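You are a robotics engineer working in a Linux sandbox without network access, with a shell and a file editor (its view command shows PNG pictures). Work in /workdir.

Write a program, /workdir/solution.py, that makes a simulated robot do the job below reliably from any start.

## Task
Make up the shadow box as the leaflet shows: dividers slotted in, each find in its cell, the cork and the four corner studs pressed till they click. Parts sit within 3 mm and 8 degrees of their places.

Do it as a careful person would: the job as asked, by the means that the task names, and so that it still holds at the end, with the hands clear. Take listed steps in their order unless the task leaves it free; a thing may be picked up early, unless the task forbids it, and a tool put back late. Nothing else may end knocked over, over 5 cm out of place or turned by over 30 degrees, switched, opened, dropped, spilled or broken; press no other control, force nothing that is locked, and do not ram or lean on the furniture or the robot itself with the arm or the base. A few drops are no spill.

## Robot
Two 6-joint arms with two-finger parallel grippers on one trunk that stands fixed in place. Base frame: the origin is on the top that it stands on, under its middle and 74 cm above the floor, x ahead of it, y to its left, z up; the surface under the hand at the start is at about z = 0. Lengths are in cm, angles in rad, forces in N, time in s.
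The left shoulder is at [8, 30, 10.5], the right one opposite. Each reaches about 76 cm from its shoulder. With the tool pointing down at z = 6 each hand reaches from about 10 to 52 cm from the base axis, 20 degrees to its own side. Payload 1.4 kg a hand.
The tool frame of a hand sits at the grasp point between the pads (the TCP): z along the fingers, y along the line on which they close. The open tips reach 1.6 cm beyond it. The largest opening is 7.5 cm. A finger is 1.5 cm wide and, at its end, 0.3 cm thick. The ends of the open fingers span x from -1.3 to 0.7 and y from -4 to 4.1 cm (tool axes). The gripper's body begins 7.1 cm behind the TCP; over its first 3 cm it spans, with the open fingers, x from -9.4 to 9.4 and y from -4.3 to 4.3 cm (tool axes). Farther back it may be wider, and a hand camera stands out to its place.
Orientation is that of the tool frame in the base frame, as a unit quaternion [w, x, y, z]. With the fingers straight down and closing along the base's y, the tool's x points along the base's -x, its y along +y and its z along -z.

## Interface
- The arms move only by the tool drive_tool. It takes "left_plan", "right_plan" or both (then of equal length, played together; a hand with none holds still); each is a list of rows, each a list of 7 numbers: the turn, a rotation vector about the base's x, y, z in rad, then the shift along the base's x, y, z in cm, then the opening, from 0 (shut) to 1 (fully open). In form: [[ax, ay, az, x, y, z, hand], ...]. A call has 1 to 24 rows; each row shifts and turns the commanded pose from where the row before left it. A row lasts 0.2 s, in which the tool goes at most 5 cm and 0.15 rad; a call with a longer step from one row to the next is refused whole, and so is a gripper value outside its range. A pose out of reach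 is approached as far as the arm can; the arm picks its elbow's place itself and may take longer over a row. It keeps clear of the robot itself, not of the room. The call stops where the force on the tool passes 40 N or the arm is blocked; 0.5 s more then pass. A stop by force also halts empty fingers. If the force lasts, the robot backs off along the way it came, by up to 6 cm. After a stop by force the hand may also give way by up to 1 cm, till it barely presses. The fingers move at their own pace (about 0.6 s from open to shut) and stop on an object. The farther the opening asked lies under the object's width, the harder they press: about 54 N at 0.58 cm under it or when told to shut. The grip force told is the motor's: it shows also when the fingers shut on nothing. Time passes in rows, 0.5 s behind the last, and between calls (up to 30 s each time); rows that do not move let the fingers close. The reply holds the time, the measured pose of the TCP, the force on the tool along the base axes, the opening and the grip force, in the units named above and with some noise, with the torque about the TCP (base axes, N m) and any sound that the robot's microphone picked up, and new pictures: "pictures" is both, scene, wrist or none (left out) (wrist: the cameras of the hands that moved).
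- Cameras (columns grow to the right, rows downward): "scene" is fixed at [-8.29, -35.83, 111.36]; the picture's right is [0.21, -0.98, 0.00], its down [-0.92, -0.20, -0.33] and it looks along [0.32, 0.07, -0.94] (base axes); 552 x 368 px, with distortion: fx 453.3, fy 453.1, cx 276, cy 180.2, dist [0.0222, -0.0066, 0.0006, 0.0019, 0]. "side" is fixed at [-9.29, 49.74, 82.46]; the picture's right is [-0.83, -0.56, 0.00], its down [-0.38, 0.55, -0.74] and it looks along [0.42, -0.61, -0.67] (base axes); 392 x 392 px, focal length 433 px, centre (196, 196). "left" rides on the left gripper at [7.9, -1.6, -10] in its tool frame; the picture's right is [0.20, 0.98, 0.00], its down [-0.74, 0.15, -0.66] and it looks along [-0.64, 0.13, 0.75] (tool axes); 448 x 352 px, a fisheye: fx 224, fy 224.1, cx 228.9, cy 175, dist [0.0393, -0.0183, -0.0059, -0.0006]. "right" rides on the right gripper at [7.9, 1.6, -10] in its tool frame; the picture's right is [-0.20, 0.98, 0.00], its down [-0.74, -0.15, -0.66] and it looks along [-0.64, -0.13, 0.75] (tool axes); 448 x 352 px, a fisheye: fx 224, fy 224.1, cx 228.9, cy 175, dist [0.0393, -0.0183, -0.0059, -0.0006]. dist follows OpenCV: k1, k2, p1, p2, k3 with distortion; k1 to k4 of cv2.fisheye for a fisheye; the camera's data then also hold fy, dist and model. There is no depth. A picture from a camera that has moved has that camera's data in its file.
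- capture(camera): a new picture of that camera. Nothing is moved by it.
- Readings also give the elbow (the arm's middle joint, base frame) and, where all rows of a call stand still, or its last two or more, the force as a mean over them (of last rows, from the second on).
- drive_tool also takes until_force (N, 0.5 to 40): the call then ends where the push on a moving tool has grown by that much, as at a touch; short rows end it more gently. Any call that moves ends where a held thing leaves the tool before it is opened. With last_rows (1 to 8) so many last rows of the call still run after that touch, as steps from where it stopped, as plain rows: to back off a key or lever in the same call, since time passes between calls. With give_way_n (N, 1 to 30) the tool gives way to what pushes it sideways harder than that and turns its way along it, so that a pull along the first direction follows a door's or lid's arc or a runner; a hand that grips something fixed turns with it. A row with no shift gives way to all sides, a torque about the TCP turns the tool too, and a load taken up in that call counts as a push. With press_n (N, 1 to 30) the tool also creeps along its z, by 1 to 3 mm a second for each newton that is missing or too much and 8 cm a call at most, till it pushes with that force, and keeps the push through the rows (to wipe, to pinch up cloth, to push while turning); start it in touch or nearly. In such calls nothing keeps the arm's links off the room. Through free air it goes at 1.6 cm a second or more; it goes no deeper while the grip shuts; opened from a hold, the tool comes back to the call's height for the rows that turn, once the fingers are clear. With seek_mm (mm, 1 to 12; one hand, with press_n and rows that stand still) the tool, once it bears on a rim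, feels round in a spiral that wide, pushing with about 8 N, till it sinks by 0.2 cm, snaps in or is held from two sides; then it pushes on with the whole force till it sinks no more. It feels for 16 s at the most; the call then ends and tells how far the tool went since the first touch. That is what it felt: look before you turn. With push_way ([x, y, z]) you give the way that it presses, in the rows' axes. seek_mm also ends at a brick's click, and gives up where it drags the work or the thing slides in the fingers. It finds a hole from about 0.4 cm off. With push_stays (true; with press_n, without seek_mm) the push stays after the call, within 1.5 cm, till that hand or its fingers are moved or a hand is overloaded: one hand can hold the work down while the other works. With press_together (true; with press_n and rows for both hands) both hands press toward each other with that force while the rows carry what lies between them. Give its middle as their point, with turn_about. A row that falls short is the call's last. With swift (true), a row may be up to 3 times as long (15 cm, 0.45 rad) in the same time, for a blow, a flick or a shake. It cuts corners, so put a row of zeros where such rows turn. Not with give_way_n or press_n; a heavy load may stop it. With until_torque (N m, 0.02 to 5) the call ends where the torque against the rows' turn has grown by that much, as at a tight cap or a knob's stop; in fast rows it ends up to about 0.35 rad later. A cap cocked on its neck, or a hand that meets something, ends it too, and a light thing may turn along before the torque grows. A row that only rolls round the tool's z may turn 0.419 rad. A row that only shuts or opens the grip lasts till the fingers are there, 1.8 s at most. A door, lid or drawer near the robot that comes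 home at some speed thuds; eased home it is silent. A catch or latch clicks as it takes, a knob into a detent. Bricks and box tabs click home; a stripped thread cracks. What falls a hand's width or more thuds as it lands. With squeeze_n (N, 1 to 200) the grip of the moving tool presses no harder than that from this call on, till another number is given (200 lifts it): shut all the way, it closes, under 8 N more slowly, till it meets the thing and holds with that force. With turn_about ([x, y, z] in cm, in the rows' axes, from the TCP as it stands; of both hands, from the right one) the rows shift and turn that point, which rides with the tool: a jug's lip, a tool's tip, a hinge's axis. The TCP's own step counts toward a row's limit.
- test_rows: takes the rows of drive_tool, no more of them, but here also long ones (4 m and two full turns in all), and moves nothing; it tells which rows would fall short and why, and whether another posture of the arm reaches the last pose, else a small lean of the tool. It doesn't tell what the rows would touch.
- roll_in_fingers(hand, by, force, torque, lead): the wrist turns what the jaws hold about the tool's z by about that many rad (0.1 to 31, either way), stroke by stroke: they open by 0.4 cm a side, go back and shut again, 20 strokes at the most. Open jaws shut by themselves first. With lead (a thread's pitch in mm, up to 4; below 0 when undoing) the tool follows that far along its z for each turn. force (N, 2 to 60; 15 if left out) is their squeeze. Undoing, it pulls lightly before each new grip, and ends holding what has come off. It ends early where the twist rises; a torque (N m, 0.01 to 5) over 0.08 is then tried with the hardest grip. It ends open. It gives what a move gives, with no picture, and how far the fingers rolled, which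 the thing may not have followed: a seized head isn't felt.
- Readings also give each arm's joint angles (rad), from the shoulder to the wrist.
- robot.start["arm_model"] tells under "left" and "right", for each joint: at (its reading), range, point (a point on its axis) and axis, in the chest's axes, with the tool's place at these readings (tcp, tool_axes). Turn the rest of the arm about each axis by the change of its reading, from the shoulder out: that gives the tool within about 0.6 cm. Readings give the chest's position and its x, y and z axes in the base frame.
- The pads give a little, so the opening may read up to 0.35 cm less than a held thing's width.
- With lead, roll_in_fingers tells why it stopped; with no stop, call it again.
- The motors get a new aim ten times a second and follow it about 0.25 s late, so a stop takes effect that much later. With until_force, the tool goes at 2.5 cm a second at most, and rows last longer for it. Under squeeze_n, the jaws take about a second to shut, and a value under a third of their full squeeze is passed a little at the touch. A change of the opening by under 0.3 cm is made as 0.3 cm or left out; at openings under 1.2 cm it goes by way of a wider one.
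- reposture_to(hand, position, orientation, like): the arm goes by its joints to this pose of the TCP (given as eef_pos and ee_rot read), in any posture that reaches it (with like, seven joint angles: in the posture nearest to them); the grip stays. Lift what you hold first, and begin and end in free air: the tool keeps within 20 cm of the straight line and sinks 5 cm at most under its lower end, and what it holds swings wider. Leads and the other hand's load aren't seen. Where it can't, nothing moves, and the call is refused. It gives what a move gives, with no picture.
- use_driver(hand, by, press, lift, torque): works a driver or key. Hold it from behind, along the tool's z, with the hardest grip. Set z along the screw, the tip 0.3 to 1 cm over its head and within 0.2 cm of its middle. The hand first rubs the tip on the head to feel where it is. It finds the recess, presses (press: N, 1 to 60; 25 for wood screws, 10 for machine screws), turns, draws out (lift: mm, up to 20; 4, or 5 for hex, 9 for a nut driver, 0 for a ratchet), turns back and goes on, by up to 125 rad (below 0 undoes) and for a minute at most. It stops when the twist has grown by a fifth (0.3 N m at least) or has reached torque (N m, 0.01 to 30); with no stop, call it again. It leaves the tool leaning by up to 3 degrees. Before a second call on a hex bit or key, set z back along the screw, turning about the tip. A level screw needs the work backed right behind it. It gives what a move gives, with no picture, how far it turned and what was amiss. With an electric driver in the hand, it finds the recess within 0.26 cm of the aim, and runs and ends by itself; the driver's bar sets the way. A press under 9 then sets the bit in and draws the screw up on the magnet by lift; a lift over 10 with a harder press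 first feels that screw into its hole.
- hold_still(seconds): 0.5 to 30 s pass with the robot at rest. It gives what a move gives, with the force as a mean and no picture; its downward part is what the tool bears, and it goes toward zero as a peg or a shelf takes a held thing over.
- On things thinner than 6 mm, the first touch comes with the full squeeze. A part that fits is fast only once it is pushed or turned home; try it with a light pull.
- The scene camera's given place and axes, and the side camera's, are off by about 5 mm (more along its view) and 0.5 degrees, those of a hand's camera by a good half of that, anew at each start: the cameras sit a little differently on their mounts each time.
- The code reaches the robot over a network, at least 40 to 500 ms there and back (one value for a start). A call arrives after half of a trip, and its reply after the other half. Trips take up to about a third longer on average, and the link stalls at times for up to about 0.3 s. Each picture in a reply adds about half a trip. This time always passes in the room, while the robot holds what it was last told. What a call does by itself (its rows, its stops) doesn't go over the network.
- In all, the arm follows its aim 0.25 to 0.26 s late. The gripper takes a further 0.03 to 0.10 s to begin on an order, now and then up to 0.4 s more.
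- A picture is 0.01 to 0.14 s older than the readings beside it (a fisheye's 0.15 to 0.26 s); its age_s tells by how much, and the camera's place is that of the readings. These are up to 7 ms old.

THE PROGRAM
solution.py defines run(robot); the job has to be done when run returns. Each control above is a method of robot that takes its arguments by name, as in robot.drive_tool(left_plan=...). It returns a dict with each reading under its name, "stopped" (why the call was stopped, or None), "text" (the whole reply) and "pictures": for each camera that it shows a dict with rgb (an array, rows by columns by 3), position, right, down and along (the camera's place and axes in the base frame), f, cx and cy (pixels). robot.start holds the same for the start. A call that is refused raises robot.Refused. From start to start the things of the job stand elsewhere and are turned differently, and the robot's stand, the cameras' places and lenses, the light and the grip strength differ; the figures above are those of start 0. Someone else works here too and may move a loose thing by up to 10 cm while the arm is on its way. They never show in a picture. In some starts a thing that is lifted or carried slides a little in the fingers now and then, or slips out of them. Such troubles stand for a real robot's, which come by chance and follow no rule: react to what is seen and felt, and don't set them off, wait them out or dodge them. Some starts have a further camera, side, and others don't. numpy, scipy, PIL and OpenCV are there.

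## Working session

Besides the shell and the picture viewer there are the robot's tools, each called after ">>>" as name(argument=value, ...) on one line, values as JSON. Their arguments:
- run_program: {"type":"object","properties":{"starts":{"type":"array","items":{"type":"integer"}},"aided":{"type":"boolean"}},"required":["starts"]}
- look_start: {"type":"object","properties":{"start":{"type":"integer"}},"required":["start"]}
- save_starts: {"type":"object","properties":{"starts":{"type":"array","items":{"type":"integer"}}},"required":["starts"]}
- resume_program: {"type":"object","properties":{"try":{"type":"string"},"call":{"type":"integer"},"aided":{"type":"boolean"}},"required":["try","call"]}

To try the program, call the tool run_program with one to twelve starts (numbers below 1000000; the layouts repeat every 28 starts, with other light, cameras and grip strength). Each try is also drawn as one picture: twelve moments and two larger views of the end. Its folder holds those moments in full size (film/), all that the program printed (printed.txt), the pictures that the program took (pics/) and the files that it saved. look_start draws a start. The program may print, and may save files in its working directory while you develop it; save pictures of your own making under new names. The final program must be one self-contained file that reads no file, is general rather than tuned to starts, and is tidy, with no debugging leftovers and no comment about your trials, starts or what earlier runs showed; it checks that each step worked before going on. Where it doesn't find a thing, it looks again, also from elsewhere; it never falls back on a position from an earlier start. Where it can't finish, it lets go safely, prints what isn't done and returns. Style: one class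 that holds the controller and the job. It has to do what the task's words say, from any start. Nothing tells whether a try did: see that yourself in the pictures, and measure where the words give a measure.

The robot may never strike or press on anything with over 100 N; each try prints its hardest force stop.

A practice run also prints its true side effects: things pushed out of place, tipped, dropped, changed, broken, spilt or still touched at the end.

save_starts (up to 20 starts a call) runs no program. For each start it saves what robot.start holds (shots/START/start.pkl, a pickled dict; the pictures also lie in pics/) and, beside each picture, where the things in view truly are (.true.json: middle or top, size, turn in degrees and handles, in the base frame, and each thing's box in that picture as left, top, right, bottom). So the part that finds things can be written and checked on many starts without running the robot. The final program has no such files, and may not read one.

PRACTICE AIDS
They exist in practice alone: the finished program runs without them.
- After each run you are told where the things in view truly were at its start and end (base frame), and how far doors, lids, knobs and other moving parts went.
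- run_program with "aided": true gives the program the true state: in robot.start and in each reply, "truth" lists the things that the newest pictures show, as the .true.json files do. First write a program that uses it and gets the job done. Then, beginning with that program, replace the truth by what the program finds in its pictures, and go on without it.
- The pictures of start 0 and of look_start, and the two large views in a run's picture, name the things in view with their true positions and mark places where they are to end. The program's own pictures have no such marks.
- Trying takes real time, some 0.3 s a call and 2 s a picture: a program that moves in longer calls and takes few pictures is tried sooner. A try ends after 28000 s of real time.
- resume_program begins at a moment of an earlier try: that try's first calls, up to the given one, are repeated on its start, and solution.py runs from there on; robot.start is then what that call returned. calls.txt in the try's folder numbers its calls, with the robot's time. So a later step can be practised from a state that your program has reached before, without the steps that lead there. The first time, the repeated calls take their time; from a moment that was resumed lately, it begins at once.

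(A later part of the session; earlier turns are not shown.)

```bash
cd /workdir; ls runs/040_start264/pics | grep png | tr '\n' ' '; echo; cat /tmp/w/cams.py; cat src/q_put.py
```

```text
000_left.png 000_right.png 000_scene.png 000_side.png 005_left.png 007_left.png 010_left.png 016_right.png 018_right.png 021_right.png 023_right.png 028_right.png 030_right.png 033_right.png 036_right.png 038_right.png 041_right.png 047_left.png 050_left.png 052_left.png 055_left.png 061_right.png 068_left.png 074_right.png 079_left.png 084_left.png 092_left.png 095_left.png 098_left.png 110_left.png 122_left.png 133_left.png 144_left.png 156_left.png 166_left.png 177_left.png 188_left.png 199_left.png 210_left.png 217_left.png 228_left.png 232_left.png 238_left.png 241_left.png 243_left.png 246_left.png 249_left.png 251_left.png 253_left.png 257_right.png 260_right.png 263_right.png 266_right.png 269_right.png 274_left.png 276_left.png 278_left.png 281_left.png 285_right.png 287_right.png 289_right.png 295_left.png 301_right.png 303_right.png 307_right.png 309_right.png 312_right.png 316_left.png 322_right.png 327_left.png 329_left.png 331_left.png 
import sys,glob,json,os
run,a,b=sys.argv[1],int(sys.argv[2]),int(sys.argv[3])
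for f in sorted(glob.glob(f'/workdir/runs/{run}/pics/*.json'),key=lambda f:int(os.path.basename(f).split('_')[0])):
    n=int(os.path.basename(f).split('_')[0])
    if a<=n<=b:
        d=json.load(open(f)); p=d['position']; al=d['along']; t=p[2]/-al[2] if al[2]<0 else 0
        print(os.path.basename(f)[:-5][:5],'(%.0f %.0f %.0f)->(%.0f %.0f)'%(*p,p[0]+t*al[0],p[1]+t*al[1]),end=' | ')

    # ---- putting in

    def match_held(self, view, spread, steps):
        """The held part's best fit in a picture, starting from each [shift, turn] about the spot where it is pinched."""
        held, kind = self.held, self.held.part.kind
        eye = inverse(self.mount(held.hand))
        expected, tool = eye @ held.pose, inverse(held.pose)
        brightness = np.median(sample(view.image, project(view.lens, apply(expected, kind.face))[None]))
        bare = Record(image=view.image * np.float32(np.clip(60 / (brightness + 1), 1, 3)), tones=view.tones, lens=view.lens,
                      clear=np.full_like(view.clear, 255))
        fingers = [(fingers_model(held.width - 0.1), eye)]
        pinch = flat_pose(*apply(tool, (0, 0, 1))[:2], np.arctan2(-tool[0, 1], tool[1, 1]), kind.band[1] - 0.4)

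        def moved(step):
            return nudged(pinch, step) @ inverse(pinch)

        _, J = linearised(lambda step: offset(np.eye(4), moved(step)), np.zeros(6))
        spread = J @ np.diag(np.array(spread) ** 2) @ J.T
        fits = [fit(bare, kind.solid, expected, spread, (2.5, 2, 1.5, 1.5), expected @ moved(step), fingers) for step in steps]
        for found in fits:
            found.shift = norm(offset(expected @ pinch, found.pose @ pinch)[:3])
            likeness = (stands_out if kind.pressed else looks_like)(kind, bare, found.pose)
            found.merit = found.share * (0.4 + 0.6 * likeness) - 0.1 * found.shift + 0.4 * kind.pressed * max(0.0, 0.2 - found.shift)
        return max(fits, key=lambda each: each.merit)

    def fit_held(self, view):
        """Correct the held part's pose in the tool's axes by a picture, also where it has slid in the fingers."""
        held, kind = self.held, self.held.part.kind
        yaw = 0.01 if kind.period == np.pi else 0.04 if kind.period else 1e-4
        found = self.match_held(view, [0.2, 0.03, 0.01, 0.006, 0.012, yaw], [(x, 0, 0, 0, 0, 0) for x in np.linspace(-0.5, 0.5, 9)])
        if found.shift > 0.22 or found.merit < 0.6:
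            steps = [(x, 0, z, 0, pitch / kind.radius, 0) for x in np.linspace(-0.9, 0.9, 7) for z in (0.3, 0.1, -0.1, -0.35, -0.6)
                     for pitch in ((-0.3, 0, 0.3) if kind.racked else (0,))]
            slid = self.match_held(view, [0.4, 0.03, 0.3, 0.01, 0.15 if kind.racked else 0.04, yaw], steps)
            if slid.merit > max(0.6, found.merit + (0.15 if found.shift < 0.22 else -0.05)) and max(slid.shift, found.shift) > 0.22:
                found, held.doubt = slid, 0.3
        if found.merit > min(0.6, 0.35 + found.shift / 3):
            held.pose = self.mount(held.hand) @ found.pose
            if kind.pressed and found.shift > 0.6:
                held.taps = len(TAPS)  # too near the pads' edge to be pressed; it has to be taken anew

    def sight_box(self, view):
        """The box's pose as this picture shows it, even if it was moved; None where it doesn't show."""
        def fitted(shift, turn):
            others = [(part.kind.solid, inverse(view.camera) @ part.pose) for part in self.parts
                      if part.seat is None and part.pose is not None and shift < 1]
            if self.held:
                others.append((self.held.part.kind.solid, inverse(self.mount(view.hand)) @ self.held.pose))
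            self.covariance[BOX_STATE, BOX_STATE] += np.diag([shift, shift, turn, 0]) ** 2
            return self.fit_box(view, others)

        found = fitted(0.05, 0.003)
        if found.share < 0.76:
            covariance = self.covariance.copy()
            elsewhere = fitted(4, 0.1)
            if elsewhere.good and elsewhere.share > found.share + 0.08:
                self.learn([elsewhere.clue])
                view.camera = self.camera(view.hand, view.q)
                found = fitted(0.2, 0.02)
            else:
                self.covariance = covariance
        if not found.good:
            return None
        self.learn([found.clue])
        view.camera = self.camera(view.hand, view.q)
        return view.camera @ found.pose

    def find_box_again(self, hand):
        """Look for the box from other places. Tells whether it was found."""
        for q in self.box_views(hand, 4):
            view = self.look_from(hand, q)
            if view and self.sight_box(view) is not None:
                return True
        return False

    def stance_with_load(self, where):
        """The best way for the hand to stand with the held part at this pose, or None."""
        return self.stance(self.held.hand, self.held.part, where, Record(width=self.held.width, pose=inverse(self.held.pose)))

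    def deliver(self, goal):
        """Carry the held part to its goal in the box, put it in and let go. Tells whether it is in."""
        held, hand, kind = self.held, self.held.hand, self.held.part.kind
        for _ in range(8):
            expected = self.box()
            stance = self.stance_with_load(expected @ goal) if self.holding() and held.taps < len(TAPS) else None
            if stance is None:
                return False
            view = self.hover(hand, stance)
            if view is None or not self.holding():
                continue
            held.seat, held.opening, held.box = goal @ stance.spin, stance.opening, self.sight_box(view)
            if held.box is None and not self.find_box_again(hand):
                return False
            if held.box is not None and norm(offset(expected @ held.seat, self.box() @ held.seat)[:2]) < 1.5:
                self.fit_held(view)
                if self.insert() or self.clicked:
                    self.let_go(stance.opening)
                    held.part.seat, held.part.home = goal, bool(self.clicked) or not kind.pressed
                    return True
                self.ease(hand)
                self.rise(hand)
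                if kind.racked:
                    self.square_up()
                if norm(offset(expected, self.box())[:2]) > 1.5:
                    held.taps = 0
                elif not kind.racked or held.taps > 2:
                    self.shun(hand, stance, 2)
                    return False
        return False

    def tool_at(self, height, aside=(0, 0)):
        """The tool's pose with the held part this high over its seat, and aside of it along the fingers' width and across."""
        T = self.held.box @ self.held.seat @ inverse(self.held.pose)
        return shifted(T, apply(flat_pose(0, 0, yaw_of(T)), (*aside, height)))

    def miss(self):
        """How far the held part lies from its seat, in the seat's axes."""
        return offset(self.held.box @ self.held.seat, self.tool(self.held.hand) @ self.held.pose)

    def look_closely(self):
        """Measure the box and the held part anew. Returns how much that changes the tool's goal."""
        view, before = self.look(self.held.hand), self.tool_at(0)
        self.held.box = self.sight_box(view)
        if self.held.box is None or not self.holding():
            return np.inf
        self.fit_held(view)
        return norm(offset(before, self.tool_at(0))[:3])

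    def lower_to(self, height, aside):
        return self.glide(self.held.hand, self.tool_at(max(height - self.held.doubt, -0.45), aside), step=0.3, still=1)

    def insert(self):
        """Let the held part down into its seat, tapping round it where it doesn't go in. Tells whether it is in."""
        held, hand, kind = self.held, self.held.hand, self.held.part.kind
        depth, lever, shallow = kind.entry - held.seat[2, 3], kind.radius * kind.racked, kind.shallow
        for _ in range(3):
            change = self.look_closely() if self.settle(hand, self.tool_at(depth + 0.45 + held.doubt), 0.3, lever) else np.inf
            if change > 1.5:
                return False
            if change < 0.3:
                break
        while held.taps < len(TAPS):
            aside, slack, went_in = TAPS[held.taps] * (2 if kind.pressed else 1), 0.015 * held.taps, False
            held.taps += 1
            if not (self.settle(hand, self.tool_at(depth + 0.3 + held.doubt, aside), kind.play, lever)
                    and self.lower_to(depth - 0.75, aside)):
                return False
            entered, height = depth - (0.33 if kind.racked else 0.28 if kind.pressed else min(0.15, depth / 2)), self.miss()[2]
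            if kind.racked and (height > depth - 0.55 or self.reply[hand + "_force"][2] > 3):
                self.lower_to(depth - 0.4, aside)
                self.wiggle(0.25 + slack)
                self.lower_to(depth - 0.75, aside)
                entered = np.clip(height - 0.2, depth - 0.62, entered)
            elif (slack or shallow) and height > entered and not self.clicked:
                self.wiggle(0.25 + slack)
            touch, excess = self.tool(hand), self.miss()[2] - entered - slack
            if excess > (0.35 if shallow else 0.18 if kind.pressed else 0) and not self.clicked:
                self.bear_on(self.miss()[2] - depth)
            elif kind.pressed:
                self.press(touch, hard=excess < 0)
                if self.clicked is not None:
                    return self.fasten(touch)
                went_in = excess < 0 and self.miss()[2] > -0.6
                if not went_in and self.tool(hand)[2, 3] < touch[2, 3] - 0.2:
                    held.taps = len(TAPS)  # it has slid in the fingers and has to be taken anew
            else:
                went_in = self.work_in(aside, 0.2 + slack + held.doubt + 0.25 * shallow, min(0.5, depth / 4))
                if kind.racked or (went_in and not shallow and norm(self.miss()[:2]) < 0.45):
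                    return went_in
                self.ease(hand)
            if self.look_closely() > 1.5:
                return False
            if went_in and norm(self.miss()[:2]) < (0.14 + slack if shallow else 0.3):
                return not kind.pressed or self.fasten(touch)
        return False

    def work_in(self, aside, enough, enough_if_firm):
        """Push the held part down till it stops, and wiggle it where that is too soon. Tells whether it got low enough."""
        for push in (3, 5, 7):
            before = np.inf
            while 0.05 < self.miss()[2] < before - 0.45:
                before = self.miss()[2]
                if not self.glide(self.held.hand, self.tool_at(max(before - 0.8, -0.45), aside), push, step=0.5, still=1):
                    return False
            stop = self.miss()[2]
            if stop > enough and push < 7:
                self.wiggle(0.3)
            if self.miss()[2] < enough or (push == 3 and stop - 0.07 < self.miss()[2] < enough_if_firm):
                return True
        return False

    def wiggle(self, radius):
        """Circle the held part round where it is aimed at, and turn it to and fro unless it is round."""
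        hand, twist = self.held.hand, 0.06 * radius * (self.held.part.kind.period > 1)
        centre, place = self.aim[hand], pose(self.aim[hand][:3, 3])
        circling = [place @ flat_pose(radius * np.cos(angle), radius * np.sin(angle), twist * np.sin(1.5 * angle)) @ inverse(place) @ centre
                    for angle in np.linspace(0, 4 * np.pi, 19)]
        self.drive(hand, [*circling, centre], still=1)

    def bear_on(self, excess):
        """Correct a slid part's pose along the camera's line of sight, as it touches what it seems to lie above by excess."""
        held = self.held
        if abs(excess) < 3 * held.doubt:
            sight = (inverse(held.pose) @ self.mount(held.hand))[:3, 3]
            held.pose, held.doubt = held.pose @ pose(-excess * sight / sight[2]), 0.0

    def press(self, touch, hard=True):
        """Press the held part on from the tool's pose at the first touch, harder and harder till it clicks, then only lightly."""
        hand, T = self.held.hand, raised(touch, -0.3)
        for push in (6, 12, 18, 21.5, 25, 29) if hard else (6, 12, 18):
            if self.clicked or not self.glide(hand, T, push, step=0.6, still=1):
                break
        self.glide(hand, T, 1, step=0.8)

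    def fasten(self, touch):
        """Open the fingers round a pressed part; while it isn't home then, grip it anew where it stands and press again."""
        hand = self.held.hand
        for higher in (0.2, 0.3, 0.1, None):
            self.drive(hand, grip=self.held.opening, still=2)
            if self.clicked or higher is None or not self.settle(hand, raised(touch, higher), 0.1, upright=1):
                return True
            self.drive(hand, grip=0, still=2)
            self.press(raised(touch, higher))

    def ease(self, hand):
        """Take back the push on the tool."""
        self.glide(hand, self.tool(hand), step=1.5)

    def let_go(self, opening):
        """Ease the push, open the fingers and leave upward. Returns where the part was left."""
        hand = self.held.hand
        self.ease(hand)
        where = self.tool(hand) @ self.held.pose
        self.drive(hand, grip=opening, still=1)
        self.held = None
        self.rise(hand, step=1.0, still=1, picture=True)
        return where

    def over_table(self, target=None):
        """Take the held part over the target, then over one free spot after another. Yields its pose there, the stance and a view."""
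        held, hand = self.held, self.held.hand
        spots, here = self.free_spots(held.part), self.tool(hand) @ held.pose
        strain = (norm(spots - SHOULDER[hand][:2], axis=1) - 33) ** 2 / 4 + norm(spots - here[:2, 3], axis=1)
        turns = np.arange(0, held.part.kind.period + 0.01, np.pi / 4)
        for where in [target] * (target is not None) + [flat_pose(*spots[i], yaw) for i in np.argsort(strain)[:40:2] for yaw in turns]:
            stance = self.room_round(held.part, where) > 1.7 and self.stance_with_load(where)
            view = stance and self.hover(hand, stance)
            if not self.holding():
                return
            if view:
                yield where @ stance.spin, stance, view

    def square_up(self):
        """Press the held divider on the table, which turns it back where it has pivoted in the fingers, and feel how high it is held."""
        hand = self.held.hand
        for where, _, _ in self.over_table():
            T = where @ inverse(self.held.pose)
            pressed = self.settle(hand, raised(T, 2.0), 0.3) and self.glide(hand, T, 13, step=0.4, still=2)
            self.ease(hand)
            height = self.feel_table(hand, T) if pressed else None
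            self.rise(hand)
            if height is not None:
                self.held.doubt = 0.4
                return self.bear_on(height)

    def set_down(self, target=None):
        """Set the held part down on the table, at the target or else at a free spot. Tells whether it stands there."""
        held, hand = self.held, self.held.hand
        for where, stance, view in self.over_table(target):
            self.fit_held(view)
            if self.feel_table(hand, where @ inverse(held.pose)) is not None:
                held.part.pose = levelled(self.let_go(stance.opening))
                return True
            self.rise(hand)
        return False
```

```bash
cd /workdir; python - <<'E'
import cv2,numpy as np
d='runs/040_start264/pics/'
n=['068_left','079_left','084_left','092_left','095_left','098_left','110_left','156_left','228_left']
ims=[cv2.imread(d+k+'.png')[::-1,::-1].copy() for k in n]
for k,i in zip(n,ims): cv2.putText(i,k,(3,14),0,.5,(255,255,255),1)
cv2.imwrite('v/a.png',np.vstack([np.hstack(ims[i:i+3]) for i in (0,3,6)]))
E
sed -n 62,130p runs/040_start264/calls.txt | tr '\n' ';'; cat src/p_pick.py src/r_work.py
```

```text
62 161.0 s drive_tool;63 162.8 s drive_tool;64 164.7 s drive_tool;65 164.8 s capture;66 167.1 s drive_tool;67 168.9 s drive_tool;68 170.7 s drive_tool;69 172.6 s drive_tool;70 174.4 s drive_tool;71 175.6 s drive_tool;72 177.6 s drive_tool;73 177.9 s test_rows;74 181.5 s drive_tool;75 184.6 s drive_tool;76 186.4 s drive_tool;77 186.6 s capture;78 189.8 s drive_tool;79 191.7 s drive_tool;80 193.5 s drive_tool;81 195.3 s drive_tool;82 197.1 s drive_tool;83 198.7 s drive_tool;84 199.9 s drive_tool;85 204.8 s drive_tool;86 206.0 s drive_tool;87 206.1 s capture;88 209.8 s drive_tool;89 211.6 s drive_tool;90 213.4 s drive_tool;91 215.2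 s drive_tool;92 217.0 s drive_tool;93 219.1 s drive_tool;94 220.3 s drive_tool;95 225.1 s drive_tool;96 226.3 s drive_tool;97 226.4 s capture;98 229.6 s drive_tool;99 231.4 s drive_tool;100 233.2 s drive_tool;101 235.0 s drive_tool;102 236.8 s drive_tool;103 238.2 s drive_tool;104 239.4 s drive_tool;105 244.2 s drive_tool;106 245.5 s drive_tool;107 245.6 s capture;108 247.6 s drive_tool;109 249.4 s drive_tool;110 251.3 s drive_tool;111 253.1 s drive_tool;112 254.9 s drive_tool;113 256.5 s drive_tool;114 257.8 s drive_tool;115 262.6 s drive_tool;116 263.8 s drive_tool;117 263.9 s capture;118 267.2 s drive_tool;119 269.1 s drive_tool;120 270.9 s drive_tool;121 272.7 s drive_tool;122 274.5 s drive_tool;123 276.3 s drive_tool;124 277.5 s drive_tool;125 282.4 s drive_tool;126 283.6 s drive_tool;127 283.7 s capture;128 286.9 s drive_tool;129 288.7 s drive_tool;130 290.5 s drive_tool;
    # ---- picking up

    def hover(self, hand, stance, grip=None):
        """Go above a stance and take a picture; None where the arm doesn't get there."""
        self.park(OTHER[hand])
        view = self.look_from(hand, self.angles_for(hand, shifted(stance.low, stance.lift)), grip, stance.way_in)
        if view is None and (self.held is None or self.holding()):
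            self.shun(hand, stance, UNREACHABLE)
        return view

    def shun(self, hand, stance, price):
        """Make a stance that didn't work, and those like it, dearer."""
        self.shunned.append((hand, stance.ends[0], price))

    def approach(self, parts):
        """Plan the next move for one of these parts and go above it. Returns the plan with a picture, or None."""
        for _ in range(10):
            plan = self.plan_for(parts)
            if plan is None:
                break
            plan.view = self.hover(plan.hand, plan.pick, plan.pick.opening)
            if plan.view:
                return plan
        return None

    def sight(self, part, view):
        """Measure in a near view where a part and its neighbours stand.

        Returns how much higher than reckoned the part seems to stand, or None where it doesn't show.
        """
        height = None
        for each in self.parts:
            kind, expected = each.kind, each.pose
            if expected is not None and norm(expected[:2, 3] - part.pose[:2, 3]) < (0.1 if kind.racked else 7):
                on_table = not kind.racked and not self.in_box(expected)
                found = self.measure(each, view, expected, 2.0, 0.08 if kind.racked else np.pi, 0.6 if on_table else 0.15)
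                twins = [other.pose for other in self.parts if other.kind is kind and other is not each and other.pose is not None]
                if found.rating > FOUND and all(norm(twin[:2, 3] - found.place[:2, 3]) > 1 for twin in twins):
                    each.pose = levelled(found.place, (found.place if kind.racked else expected)[2, 3])
                    height = found.place[2, 3] - each.pose[2, 3] if each is part else height
        return height

    def feel_table(self, hand, T):
        """Let the fingers or what they hold down on the table, expected at tool pose T. Returns how much higher it lies, or None."""
        if not self.settle(hand, raised(T, 1.1), 0.3):
            return None
        for depth in (0.55, 1.0, 1.45, 1.9, 2.35):
            moved = self.glide(hand, raised(T, -depth), step=0.5, still=1, picture=True)
            height, borne = self.tool(hand)[2, 3] - T[2, 3], self.reply[hand + "_force"][2] > 2
            if height + depth > (0.3 if borne or depth > 1 else 0.85) or not moved:
                return height if moved or height < 0.3 else None
        return None

    def rise(self, hand, lead=(0, 0), **options):
        """Go up, and aside by lead, till the fingers and what they hold are clear of what lies on the table."""
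        T, height = shifted(self.tool(hand), (*lead, 0)), CARRY_HEIGHT
        lowest = (T @ self.held.pose)[2, 3] if self.held else apply(T, TIP_CORNERS)[:, 2].min()
        while lowest < height and joint_margin(self.angles_for(hand, raised(T, height - lowest))) < 0.01:
            T = shifted(T, np.r_[SHOULDER[hand][:2] - T[:2, 3], 0] * 0.01)
            height -= 0.05
        options = {"step": 1.6, **options}
        if lowest >= height or self.glide(hand, raised(T, height - lowest), **options):
            return True
        away = T[:2, 3] - min([(0, 0), *[SHOULDER[side][:2] for side in HANDS]], key=lambda foot: norm(T[:2, 3] - foot))
        return not self.reply["stopped"] and self.glide(hand, shifted(T, (*away * 2.5 / norm(away), height - lowest)), **options)

    def pick_up(self, plan):
        """From above the plan's part, take it in the fingers and lift it. Tells whether it is held."""
        hand, part, kind, planned = plan.hand, plan.part, plan.part.kind, plan.part.pose
        height = self.sight(part, plan.view)
        if height is None:
            self.shun(hand, plan.pick, 1)
            self.look_again(part, plan.view)
            if part.pose is not None and norm(offset(planned, part.pose)[:2]) < 2:
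                self.mistrust(part)
            return False
        where = part.pose = min((part.pose @ spin for spin in kind.spins), key=lambda T: abs(offset(planned, T)[5]))
        if self.gap_to_things(apply(where @ plan.grip, finger_cloud(plan.pick.opening)), part).min() < 0.1 - 0.1 * self.in_box(where) \
                or (abs(offset(planned, where)) > (1.5, 1.5, 1, 1, 1, 0.2)).any():
            return False
        where = self.straddle(plan, raised(where, height))
        if where is not None and self.settle(hand, where @ plan.grip, 0.1, upright=1):
            if self.close_on(plan, where):
                part.pose, part.misses = None, 0
                self.rise(hand, plan.pick.lift[:2], step=0.9 if kind.racked else 1.6, still=1, picture=True)
                if self.holding():
                    self.fit_held(self.look(hand))
                return self.holding()
            self.mistrust(part)
        self.shun(hand, plan.pick, 2)
        self.drive(hand, grip=plan.pick.opening)
        self.rise(hand, plan.pick.lift[:2])
        return False

    def straddle(self, plan, where):
        """Bring the open fingers down beside a part seen at this pose. Returns its pose as felt and seen there, or None."""
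        hand, part, kind = plan.hand, plan.part, plan.part.kind
        by_touch = not kind.racked and not self.in_box(where)
        if by_touch:
            height = self.feel_table(hand, raised(where @ plan.grip, -kind.band[0]))
            if height is None:
                return None
            sight = plan.view.camera[:3, 3] - where[:3, 3]
            where = shifted(where, height * sight / sight[2])
        elif not self.settle(hand, raised(where @ plan.grip, 0.3), 0.15):
            return None
        found = self.measure(part, self.look(hand), where, 0.6 + 0.4 * by_touch, 0.05, 0.02 if by_touch else 0.1)
        if found.rating > GLIMPSED:
            where = levelled(found.place, (where if by_touch else found.place)[2, 3])
        between = abs(offset(self.tool(hand), where @ plan.grip)[1]) < (plan.pick.opening - plan.width) / 2 + 0.25
        return where if between and (found.rating > GLIMPSED or by_touch) else None

    def close_on(self, plan, where):
        """Shut the fingers on a part at this pose. Tells whether they hold something of its width."""
        hand, kind = plan.hand, plan.part.kind
        self.drive(hand, grip=0, still=2, squeeze_n=200 if kind.pressed or kind.racked else 25)
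        ideal = inverse(plan.grip)
        shift = (inverse(self.tool(hand)) @ where)[:3, 3] - ideal[:3, 3]
        self.held = Record(part=plan.part, hand=hand, width=plan.width, pose=shifted(ideal, shift * (1, 0, 1)), doubt=0.0, taps=0)
        self.clicked = None
        if not self.holding():
            self.held = None
        return self.held is not None

    def holding(self):
        width, opening = self.held.width, self.reply[self.held.hand + "_opening"]
        return max(0.1, width - 0.55) < opening < width + 0.3

    def shove(self, part):
        """Push a flat part out of a corner where no grip reaches it. Tells whether that was done."""
        planned = part.pose
        if planned is None or part.kind.height > 1 or self.in_box(planned) or self.plans_between(part, planned, [planned]):
            return False
        plan = self.shove_plan(part)
        view = plan and self.hover(plan.hand, plan.stance, plan.stance.opening)
        height = self.sight(part, view) if view else None
        if height is None:
            return False
        T = shifted(plan.stance.low, part.pose[:3, 3] - planned[:3, 3] + (0, 0, height))
        height = self.feel_table(plan.hand, raised(T, -part.kind.band[0]))
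        if height is not None:
            T = raised(T, height + 0.3 - part.kind.band[0])
            for length, step in ((0, 1), (SHOVE + 1, 0.6), (SHOVE, 1)):
                self.glide(plan.hand, shifted(T, plan.way * length), step=step, still=1)
            part.pose = shifted(part.pose, plan.way * SHOVE)
        self.rise(plan.hand)
        return height is not None

    def lose(self):
        """Give up the part in the fingers, which has slipped out, and look for it below them."""
        hand, part = self.held.hand, self.held.part
        part.pose, self.held = levelled(self.tool(hand) @ self.held.pose), None
        self.rise(hand)
        self.drive(hand, grip=FULL_OPENING, still=2, squeeze_n=200, picture=True)
        self.look_again(part, self.look(hand))

    def mistrust(self, part):
        """Note that a part couldn't be taken where it was seen. The third time, hold that to be something else."""
        part.misses += 1
        if part.misses >= 3 and part.pose is not None and not self.in_box(part.pose):
            self.mirages.append((part.kind, part.pose[:2, 3]))
            part.pose, part.misses = None, 0

    def look_again(self, part, view):
        """Find a part that isn't where it was expected: in this view, then in new ones round that place."""
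        expected = part.pose
        if self.search(part, [view], expected) < FOUND and not self.search(part, [view, *self.sweep(expected)], expected):
            self.mirages.append((part.kind, expected[:2, 3]))
            self.search(part, self.views)

    def look_everywhere(self, kind):
        """Picture the table anew. Look afresh for the parts of this kind, and for others that don't show where they were."""
        self.views = self.sweep() or self.views
        for part in self.parts:
            if part.pose is not None and not self.in_box(part.pose):
                if part.kind is kind or self.rate_candidate(part, part.pose, self.views)[0] < GLIMPSED:
                    part.pose = None
        self.take_stock(self.views)
        if any(part.kind is kind and self.place_of(part) is None for part in self.parts):
            self.mirages.clear()

    # ---- the job

    def check_seat(self, part, view, box):
        """Whether a picture, in which the box has this pose, shows a part in its seat."""
        kind, expected = part.kind, inverse(view.camera) @ box @ part.seat
        spread = [0.2, 0.2, 0.05, 0.03, 0.03, 0.1 if kind.period else 1e-4]
        starts = [expected @ flat_pose(0, 0, kind.period * share) for share in ((0, -0.3, 0.3) if 0 < kind.period < 1 else (0,))]
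        found = max((fit(view, kind.solid, expected, spread, (4, 3, 2, 1.5), start, self.others_in(view, part)) for start in starts),
                    key=lambda each: each.share)
        upper = pose((0, 0, 0.6 * kind.height))
        miss = offset(expected @ upper, found.pose @ upper)
        rating = found.share * (0.5 + 0.5 * looks_like(kind, view, found.pose))
        part.tilted = kind.shallow and abs(miss[3]) > 0.028  # one end lies on the rim of its recess
        return rating > 0.55 and norm(miss[:2]) < 0.27 and abs(miss[5]) < 0.11

    def inspect(self, parts, hand):
        """Check by sight that parts sit in their seats, from several places if need be.

        A part that shows elsewhere counts as loose again.
        """
        def outlooks():
            yield self.look(hand)
            for side in (hand, OTHER[hand]):
                self.park(OTHER[side])
                yield from filter(None, (self.look_from(side, q, FULL_OPENING) for q in self.box_views(side, 4)))

        views = []
        for view in outlooks():
            views.append(view)
            box = self.sight_box(view)
            for part in parts:
                part.confirmed = box is not None and self.check_seat(part, view, box)
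            parts = [part for part in parts if not part.confirmed]
            if not parts:
                break
        for part in parts:
            seat, part.seat = part.seat, None
            if self.search(part, views, self.box() @ seat) < FOUND + 0.1:
                part.pose = None if part.kind.racked else self.find_astray(part, self.box() @ seat, views)
                part.seat = seat if part.pose is None else None

    def find_astray(self, part, seat, views):
        """The pose of a part that two views show askew on its seat or beside it; else None."""
        found = [self.measure(part, view, seat, 2.5, np.pi) for view in self.sights_of(part.kind, seat, views)[:4]]
        places = [each.place for each in sorted(found, key=lambda each: -each.rating) if each.rating > FOUND]
        if sum(norm(place[:2, 3] - places[0][:2, 3]) < 0.4 for place in places) < 2:
            return None
        miss = min((abs(offset(seat @ spin, places[0])) for spin in part.kind.spins), key=lambda each: each[5])
        return levelled(places[0], seat[2, 3]) if norm(miss[:2]) > 0.35 or miss[5] > 0.12 else None

    def regrip(self, part, higher):
        """Take a seated part in the fingers, this much higher than usual, in a stance not used for that yet. Tells whether it is held."""
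        self.stances.clear()
        expected = self.place_of(part)
        plan = self.plans_between(part, expected, [expected])
        view = plan and self.hover(plan.hand, plan.pick, plan.pick.opening)
        box = self.sight_box(view) if view else None
        if box is None or norm(offset(expected, box @ part.seat)[:2]) > 1.5:
            return False
        self.shun(plan.hand, plan.pick, 10)
        where = raised(box @ part.seat, higher)
        if self.settle(plan.hand, where @ plan.grip, 0.12, upright=1) and self.close_on(plan, where):
            self.held.opening = plan.pick.opening
            return True
        self.drive(plan.hand, grip=plan.pick.opening)
        self.rise(plan.hand)
        return False

    def mend(self, part):
        """Press a part on again that hasn't clicked. Lift a divider or the domino out, once, that isn't seen to sit right."""
        kind = part.kind
        for _ in range(5 * (part.seat is not None)):
            amiss = part.tilted or ((kind.racked or kind.shallow) and not part.confirmed)
            if amiss and not part.lifted and self.regrip(part, 0.4 if kind.racked else 0.1):
                part.seat, part.lifted = None, True
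                self.rise(self.held.hand, step=0.9)
                if kind.racked:
                    self.square_up()
                return
            if not part.home and self.regrip(part, 0.25):
                self.press(self.tool(self.held.hand))
                self.let_go(self.held.opening)
                part.home = bool(self.clicked)

    def install(self, kind):
        """Put all parts of a kind in their seats. Tells whether they are."""
        for _ in range(13 + 3 * len(kind.goals)):
            parts = [part for part in self.parts if part.kind is kind and part.seat is None]
            if not parts:
                return True
            plan = self.approach([part for part in parts if part.pose is not None])
            if plan is None:
                if not any(self.shove(part) for part in parts):
                    for part in parts:
                        self.mistrust(part)
                    self.shunned.clear()
                    self.look_everywhere(kind)
            elif self.pick_up(plan):
                if plan.seat is None:
                    self.set_down(plan.target)
                elif self.deliver(plan.seat):
                    self.inspect([plan.part], plan.hand)
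                    self.mend(plan.part)
            if self.held and self.holding() and not self.set_down() and self.holding():
                return False
            if self.held:
                self.lose()
        return all(part.seat is not None for part in self.parts if part.kind is kind)

    def make_up(self):
        """Take the leaflet's steps in their order, as far as they work, and look the result over."""
        self.survey()
        for _ in range(2):
            if not all(self.install(kind) for kind in KINDS):
                return
            uppermost = {part.seat[:2].tobytes(): part for part in self.parts}
            self.inspect(list(uppermost.values()), min(HANDS, key=lambda hand: self.reading(hand)[2, 3]))
            if all(part.seat is not None for part in self.parts):
                return

    def wind_up(self):
        """Lower what is still held till it rests, let go of it, and take the hands away."""
        if self.held:
            hand = self.held.hand
            for _ in range(40):
                before = self.tool(hand)
                if not self.glide(hand, raised(before, -0.8), step=0.4, still=1) or self.tool(hand)[2, 3] > before[2, 3] - 0.2:
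                    break
            self.let_go(self.held.width + 1.5)
        for hand in sorted(HANDS, key=lambda side: self.reading(side)[2, 3]) if self.table is not None else ():
            self.rise(hand)
            self.park(hand)

    def report(self):
        missing = [part.kind.name for part in self.parts if part.seat is None]
        unseen = [part.kind.name for part in self.parts if part.seat is not None and not part.confirmed]
        loose = [part.kind.name for part in self.parts if part.seat is not None and not part.home]
        for names, fault in ((missing, "Not done, not in the box:"), (unseen, "Put in, but not seen to sit right:"),
                             (loose, "Put on, but not heard to click:")):
            if names:
                print(fault, ", ".join(names))
        if not (missing or unseen or loose):
            print("The shadow box is made up.")


def run(robot):
    job = ShadowBoxJob(robot)
    for stage in (job.make_up, job.wind_up):
        try:
            stage()
        except (robot.Refused, ArithmeticError, LookupError, TypeError, ValueError) as error:
            print("Had to stop:", repr(error))
    job.report()
```

View /workdir/v/a.png

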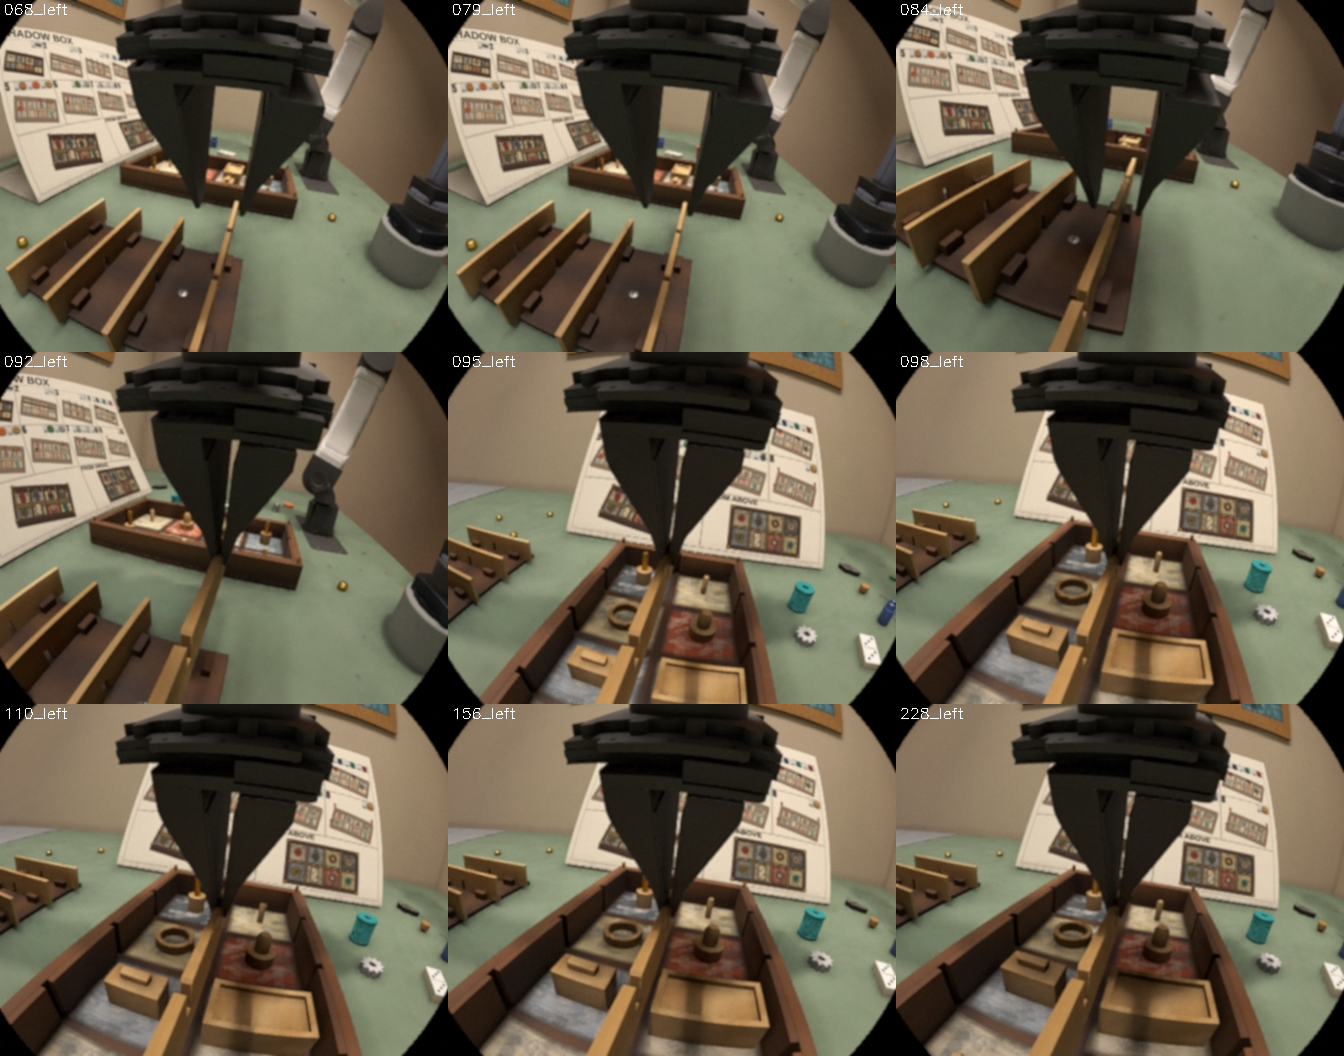

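```bash
cd /workdir; cat src/n_find.py; cat /tmp/w/t40.py; grep -n "def survey" -A45 src/m_job.py
```

```text
    # ---- finding the parts

    def open_table(self, spots, margin):
        """Which spots (x, y) lie on the table, at least margin from its edge, the box, the leaflet and the robot."""
        points = np.c_[spots.reshape(-1, 2), np.zeros(spots.size // 2)]
        in_box = abs(apply(inverse(self.box()), points)[:, :2]) - (BOX_LENGTH, BOX_WIDTH)
        gaps = [norm(np.maximum(in_box, 0), axis=1) + np.minimum(in_box.max(1), 0), leaflet_gap(apply(inverse(self.leaflet), points)),
                *[distance - points[:, :2] @ (x, y) for x, y, distance in self.table], distance_to(FEET, points + (0, 0, 0.1))]
        return (np.min(gaps, 0) > margin).reshape(spots.shape[:-1])

    def ground(self, kind, where):
        """The height of what a part stands on there: the rack's plate or the table."""
        on_rack = distance_to(RACK, apply(inverse(self.rack) @ levelled(where, 0.25), kind.face * (1, 1, 0)))
        return PLATE * (kind.racked and np.mean(on_rack < 0) > 0.25)

    def is_vacant(self, part, where):
        """Whether nothing else is known to stand where a part would at this pose."""
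        kind = part.kind
        body = apply(where, kind.face * (1, 1, 0.5 if kind.racked else 0.3 / kind.height))
        return np.mean(self.gap_to_things(body, part) < 0.2) < 0.15

    def others_in(self, view, but=None):
        """The models that may hide something in a view, with their poses in the camera's axes."""
        return [(solid, inverse(view.camera) @ where) for solid, where in self.obstacles(but) if solid is not RACK and solid is not FEET]

    def measure(self, part, view, where, reach, turn, height_spread=0.15):
        """Fit a part that stands within reach of a pose, turned by up to turn. The rating goes from 0 to 1."""
        kind, expected = part.kind, inverse(view.camera) @ where
        others = [(solid, T) for solid, T in self.others_in(view, part)
                  if 1 < norm(T[:3, 3] - expected[:3, 3]) < solid.reach + kind.radius + 6]
        turn = min(turn, kind.period / 2)
        turns = np.linspace(-turn, turn, 2 * round(turn * kind.radius / 0.2) + 1)
        spread = [0.5, 0.5, height_spread, 0.008, 0.008, 0.1 if kind.period else 1e-4]
        starts = scan(view, kind.solid, expected, reach, turns if len(turns) > 1 else [0], 0.15, others)[:3]
        if kind.racked and norm(expected[:3, 3]) < 23:
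            starts += [start @ pose((x, 0, 0)) for start in starts[:1] for x in np.linspace(-0.75, 0.75, 10)]

        def rated(start):
            found = fit(view, kind.solid, start, spread, (2.5, 2, 2, 1.5), others=others)
            found.rating, found.place = found.share * looks_like(kind, view, found.pose), view.camera @ found.pose
            if not kind.racked and not self.in_box(where):
                found.rating *= stands_on_table(kind, view, found.pose, others)
                found.rating *= 1 if self.is_vacant(part, levelled(found.place)) else 0.5
            return found

        best = max(map(rated, starts), key=lambda found: found.rating, default=Record(rating=0.0, place=where))
        if kind.radius > 10 and best.rating:  # it looks alike from notch to notch
            rival = max((rated(best.pose @ pose((x, 0, 0))) for x in (-6, 6)), key=lambda found: found.rating * found.count)
            if rival.rating * rival.count > 1.15 * best.rating * best.count:
                return rival
        return best

    def sights_of(self, kind, where, views):
        """The views that show a part at this pose, the best first."""
        points = apply(where, np.c_[kind.around[::7], kind.around[::7, 0] * 0 + kind.height / 2])
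        rated = [(self.shows(view.camera, view, points).mean() ** 2 / norm(view.camera[:3, 3] - where[:3, 3]), view) for view in views]
        return [view for merit, view in sorted(rated, key=lambda pair: -pair[0]) if merit > 0.003]

    def rate_candidate(self, part, where, views):
        """The rating and the pose of a part near this pose, by the views that show it best."""
        kind = part.kind
        where = levelled(where, self.ground(kind, where))
        found = [self.measure(part, view, where, 1.2 + kind.radius / 8, np.pi if kind.radius < 3 else 0.05)
                 for view in self.sights_of(kind, where, views)[:3]]
        if not found:
            return 0.0, where
        best = max(found, key=lambda each: each.rating)
        agreeing = sum(each.rating for each in found if norm(each.place[:2, 3] - best.place[:2, 3]) < 1)
        return (best.rating + agreeing / len(found)) / 2 * (1.6 if kind.solid.drawn else 1), levelled(best.place, where[2, 3])

    def credit(self, where):
        """How far to believe in a part at this pose: the edges of the leaflet and of the robot's feet resemble some parts."""
        spot = where[None, :3, 3]
        return 1.0 if min(distance_to(FEET, spot), leaflet_gap(apply(inverse(self.leaflet), spot))) > 2 else 0.65

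    def assign(self, parts, rated):
        """Put the parts at the best of the rated poses that are free. Returns the least of their ratings."""
        ratings = []
        for part in parts:
            part.pose = None
        for rating, where in sorted(rated, key=lambda pair: -pair[0]):
            if len(ratings) < len(parts) and rating > GLIMPSED and self.is_vacant(parts[len(ratings)], where):
                parts[len(ratings)].pose = where
                ratings.append(rating)
        return ratings[-1] if len(ratings) == len(parts) else 0.0

    def candidates(self, parts, views, centre=None):
        """Ratings and poses of what the views show like these parts of one kind, round a place or all over."""
        kind = parts[0].kind
        if centre is None:
            grid = np.stack(np.meshgrid(np.arange(-12, 76, 0.3), np.arange(-86, 86, 0.3), indexing="ij"), -1)
        else:
            steps = np.arange(-13 - kind.radius, 13 + kind.radius, 0.3)
            grid = np.stack(np.meshgrid(steps, steps, indexing="ij"), -1) + centre[:2, 3]
        allowed = self.open_table(grid, 0)
        for wrong_kind, spot in self.mirages:
            allowed &= (wrong_kind is not kind) | (norm(grid - spot, axis=2) > 1.5)
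        tried, rated, least = [], [], 0.0
        for some in [views] + [views[i::4] for i in range(4) if len(views) > max(i, 1)]:
            for where in find_candidates(kind, some, grid, allowed, 2 * len(parts) + 3):
                if all(norm(where[:2, 3] - other[:2, 3]) > 1 for other in tried):
                    tried.append(where)
                    self.assign(parts, [])
                    rating, place = self.rate_candidate(parts[0], where, views)
                    rated.append((rating * self.credit(place), place))
                    least = self.assign(parts, rated)
                    if least > PLAIN and len(tried) > 2 * len(parts) - 1:
                        return rated
            if least > PLAIN - 0.1:
                break
        return rated

    def search(self, part, views, centre=None):
        """Look for a part in the views, round a place or all over. Returns its rating."""
        return self.assign([part], self.candidates([part], views, centre))

    def take_stock(self, views):
        """Find every loose part whose place isn't known. Doubtful ones share out the places left so that all suit best."""
        def claim(order):
            for parts, _ in order:
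                self.assign(parts, [])
            return sum(self.assign(parts, rated) for parts, rated in order)

        doubtful = []
        for kind in sorted(KINDS, key=lambda each: -each.radius):
            wanted = [part for part in self.parts if part.kind is kind and self.place_of(part) is None]
            found = self.candidates(wanted, views) if wanted else []
            if found and self.assign(wanted, found) < PLAIN and not kind.racked:
                self.assign(wanted, [])
                doubtful.append((wanted, found))
        claim(max(islice(permutations(doubtful), 120), key=claim))
import sys; sys.path.insert(0,'/workdir/tools')
from replay import *
from devjob import f
import json
from scipy.spatial.transform import Rotation as R
def feed(job,run,name,opening):
    d=json.load(open(f'/workdir/runs/{run}/pics/{name}.json')); hand=name.split('_')[1]
    d['rgb']=cv2.imread(f'/workdir/runs/{run}/pics/{name}.png')[...,::-1].copy()
    C=pose_from_axes(d['position'],[d[a] for a in('right','down','along')]); T=C@inverse(job.given[hand])
    job.reply={**job.reply,hand+'_eef_pos':T[:3,3].tolist(),hand+'_ee_rot':np.roll(R.from_matrix(T[:3,:3]).as_quat(),1).tolist(),hand+'_opening':opening,'pictures':{hand:d}}
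def given(job,C):
    job.given={}
    for h in HANDS:
        r=C[0][2]; p=r['pictures'][h]; job.given[h]=inverse(pose_from_reading(r[h+'_eef_pos'],r[h+'_ee_rot']))@pose_from_axes(p['position'],[p[a] for a in('right','down','along')])
if __name__=='__main__':
    run='038_start244'; C=calls_of(run); job=job_at(run,530); job.reply=C[529][2]; given(job,C)
    held=job.held; goal=job.free_seats(held.part.kind)[0]; held.seat=goal
    for nm in ['595','598','600','603','608','619']:
        feed(job,'037_start244',nm+'_right',1.18); v=job.look('right')
        if nm!='595': held.box=job.sight_box(v)
        b=held.pose; job.fit_held(v)
        print(nm,'held',f(held.pose[:3,3]),'doubt',held.doubt,end=' ')
        if nm!='595':
            T=job.tool('right'); P=T@held.pose; G=held.box@goal; print('tool',f(T[:3,3]),'box',f(held.box[:3,3]),'%.1f'%(yaw_of(held.box)/DEG),'miss',f(flat_pose(0,0,-yaw_of(T))[:3,:3]@(P[:3,3]-G[:3,3])),end='')
        print()
446:    def survey(self):
447-        """Find the leaflet, the table, the box and the parts, and calibrate both arms."""
448-        self.views = [self.look(name) for name in list(self.reply["pictures"])]
449-        self.map_room()
450-        box = find_box(self.views)
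451-        self.state[BOX_STATE] = *box[:2, 3], yaw_of(box), 0
452-        self.views += self.sweep()
453-        box = find_box(self.views)
454-        self.state[BOX_STATE] = *box[:2, 3], yaw_of(box), 0
455-        for _ in range(3):
456-            right, left = (self.box_views(hand, 4) for hand in ("right", "left"))
457-            rounds = ("right", right[:1]), ("right", right[1:]), ("left", left), ("right", right[:1])
458-            close = [view for hand, stops in rounds for view in self.tour(hand, stops)]
459-            self.views += close
460-            if self.calibrate(close):
461-                break
462-        self.map_room()
463-        self.views = [view for view in self.views if view.hand]
464-        self.rack = find_rack(self.views, self.open_table(GRID, 4))
465-        self.take_stock(self.views)
```

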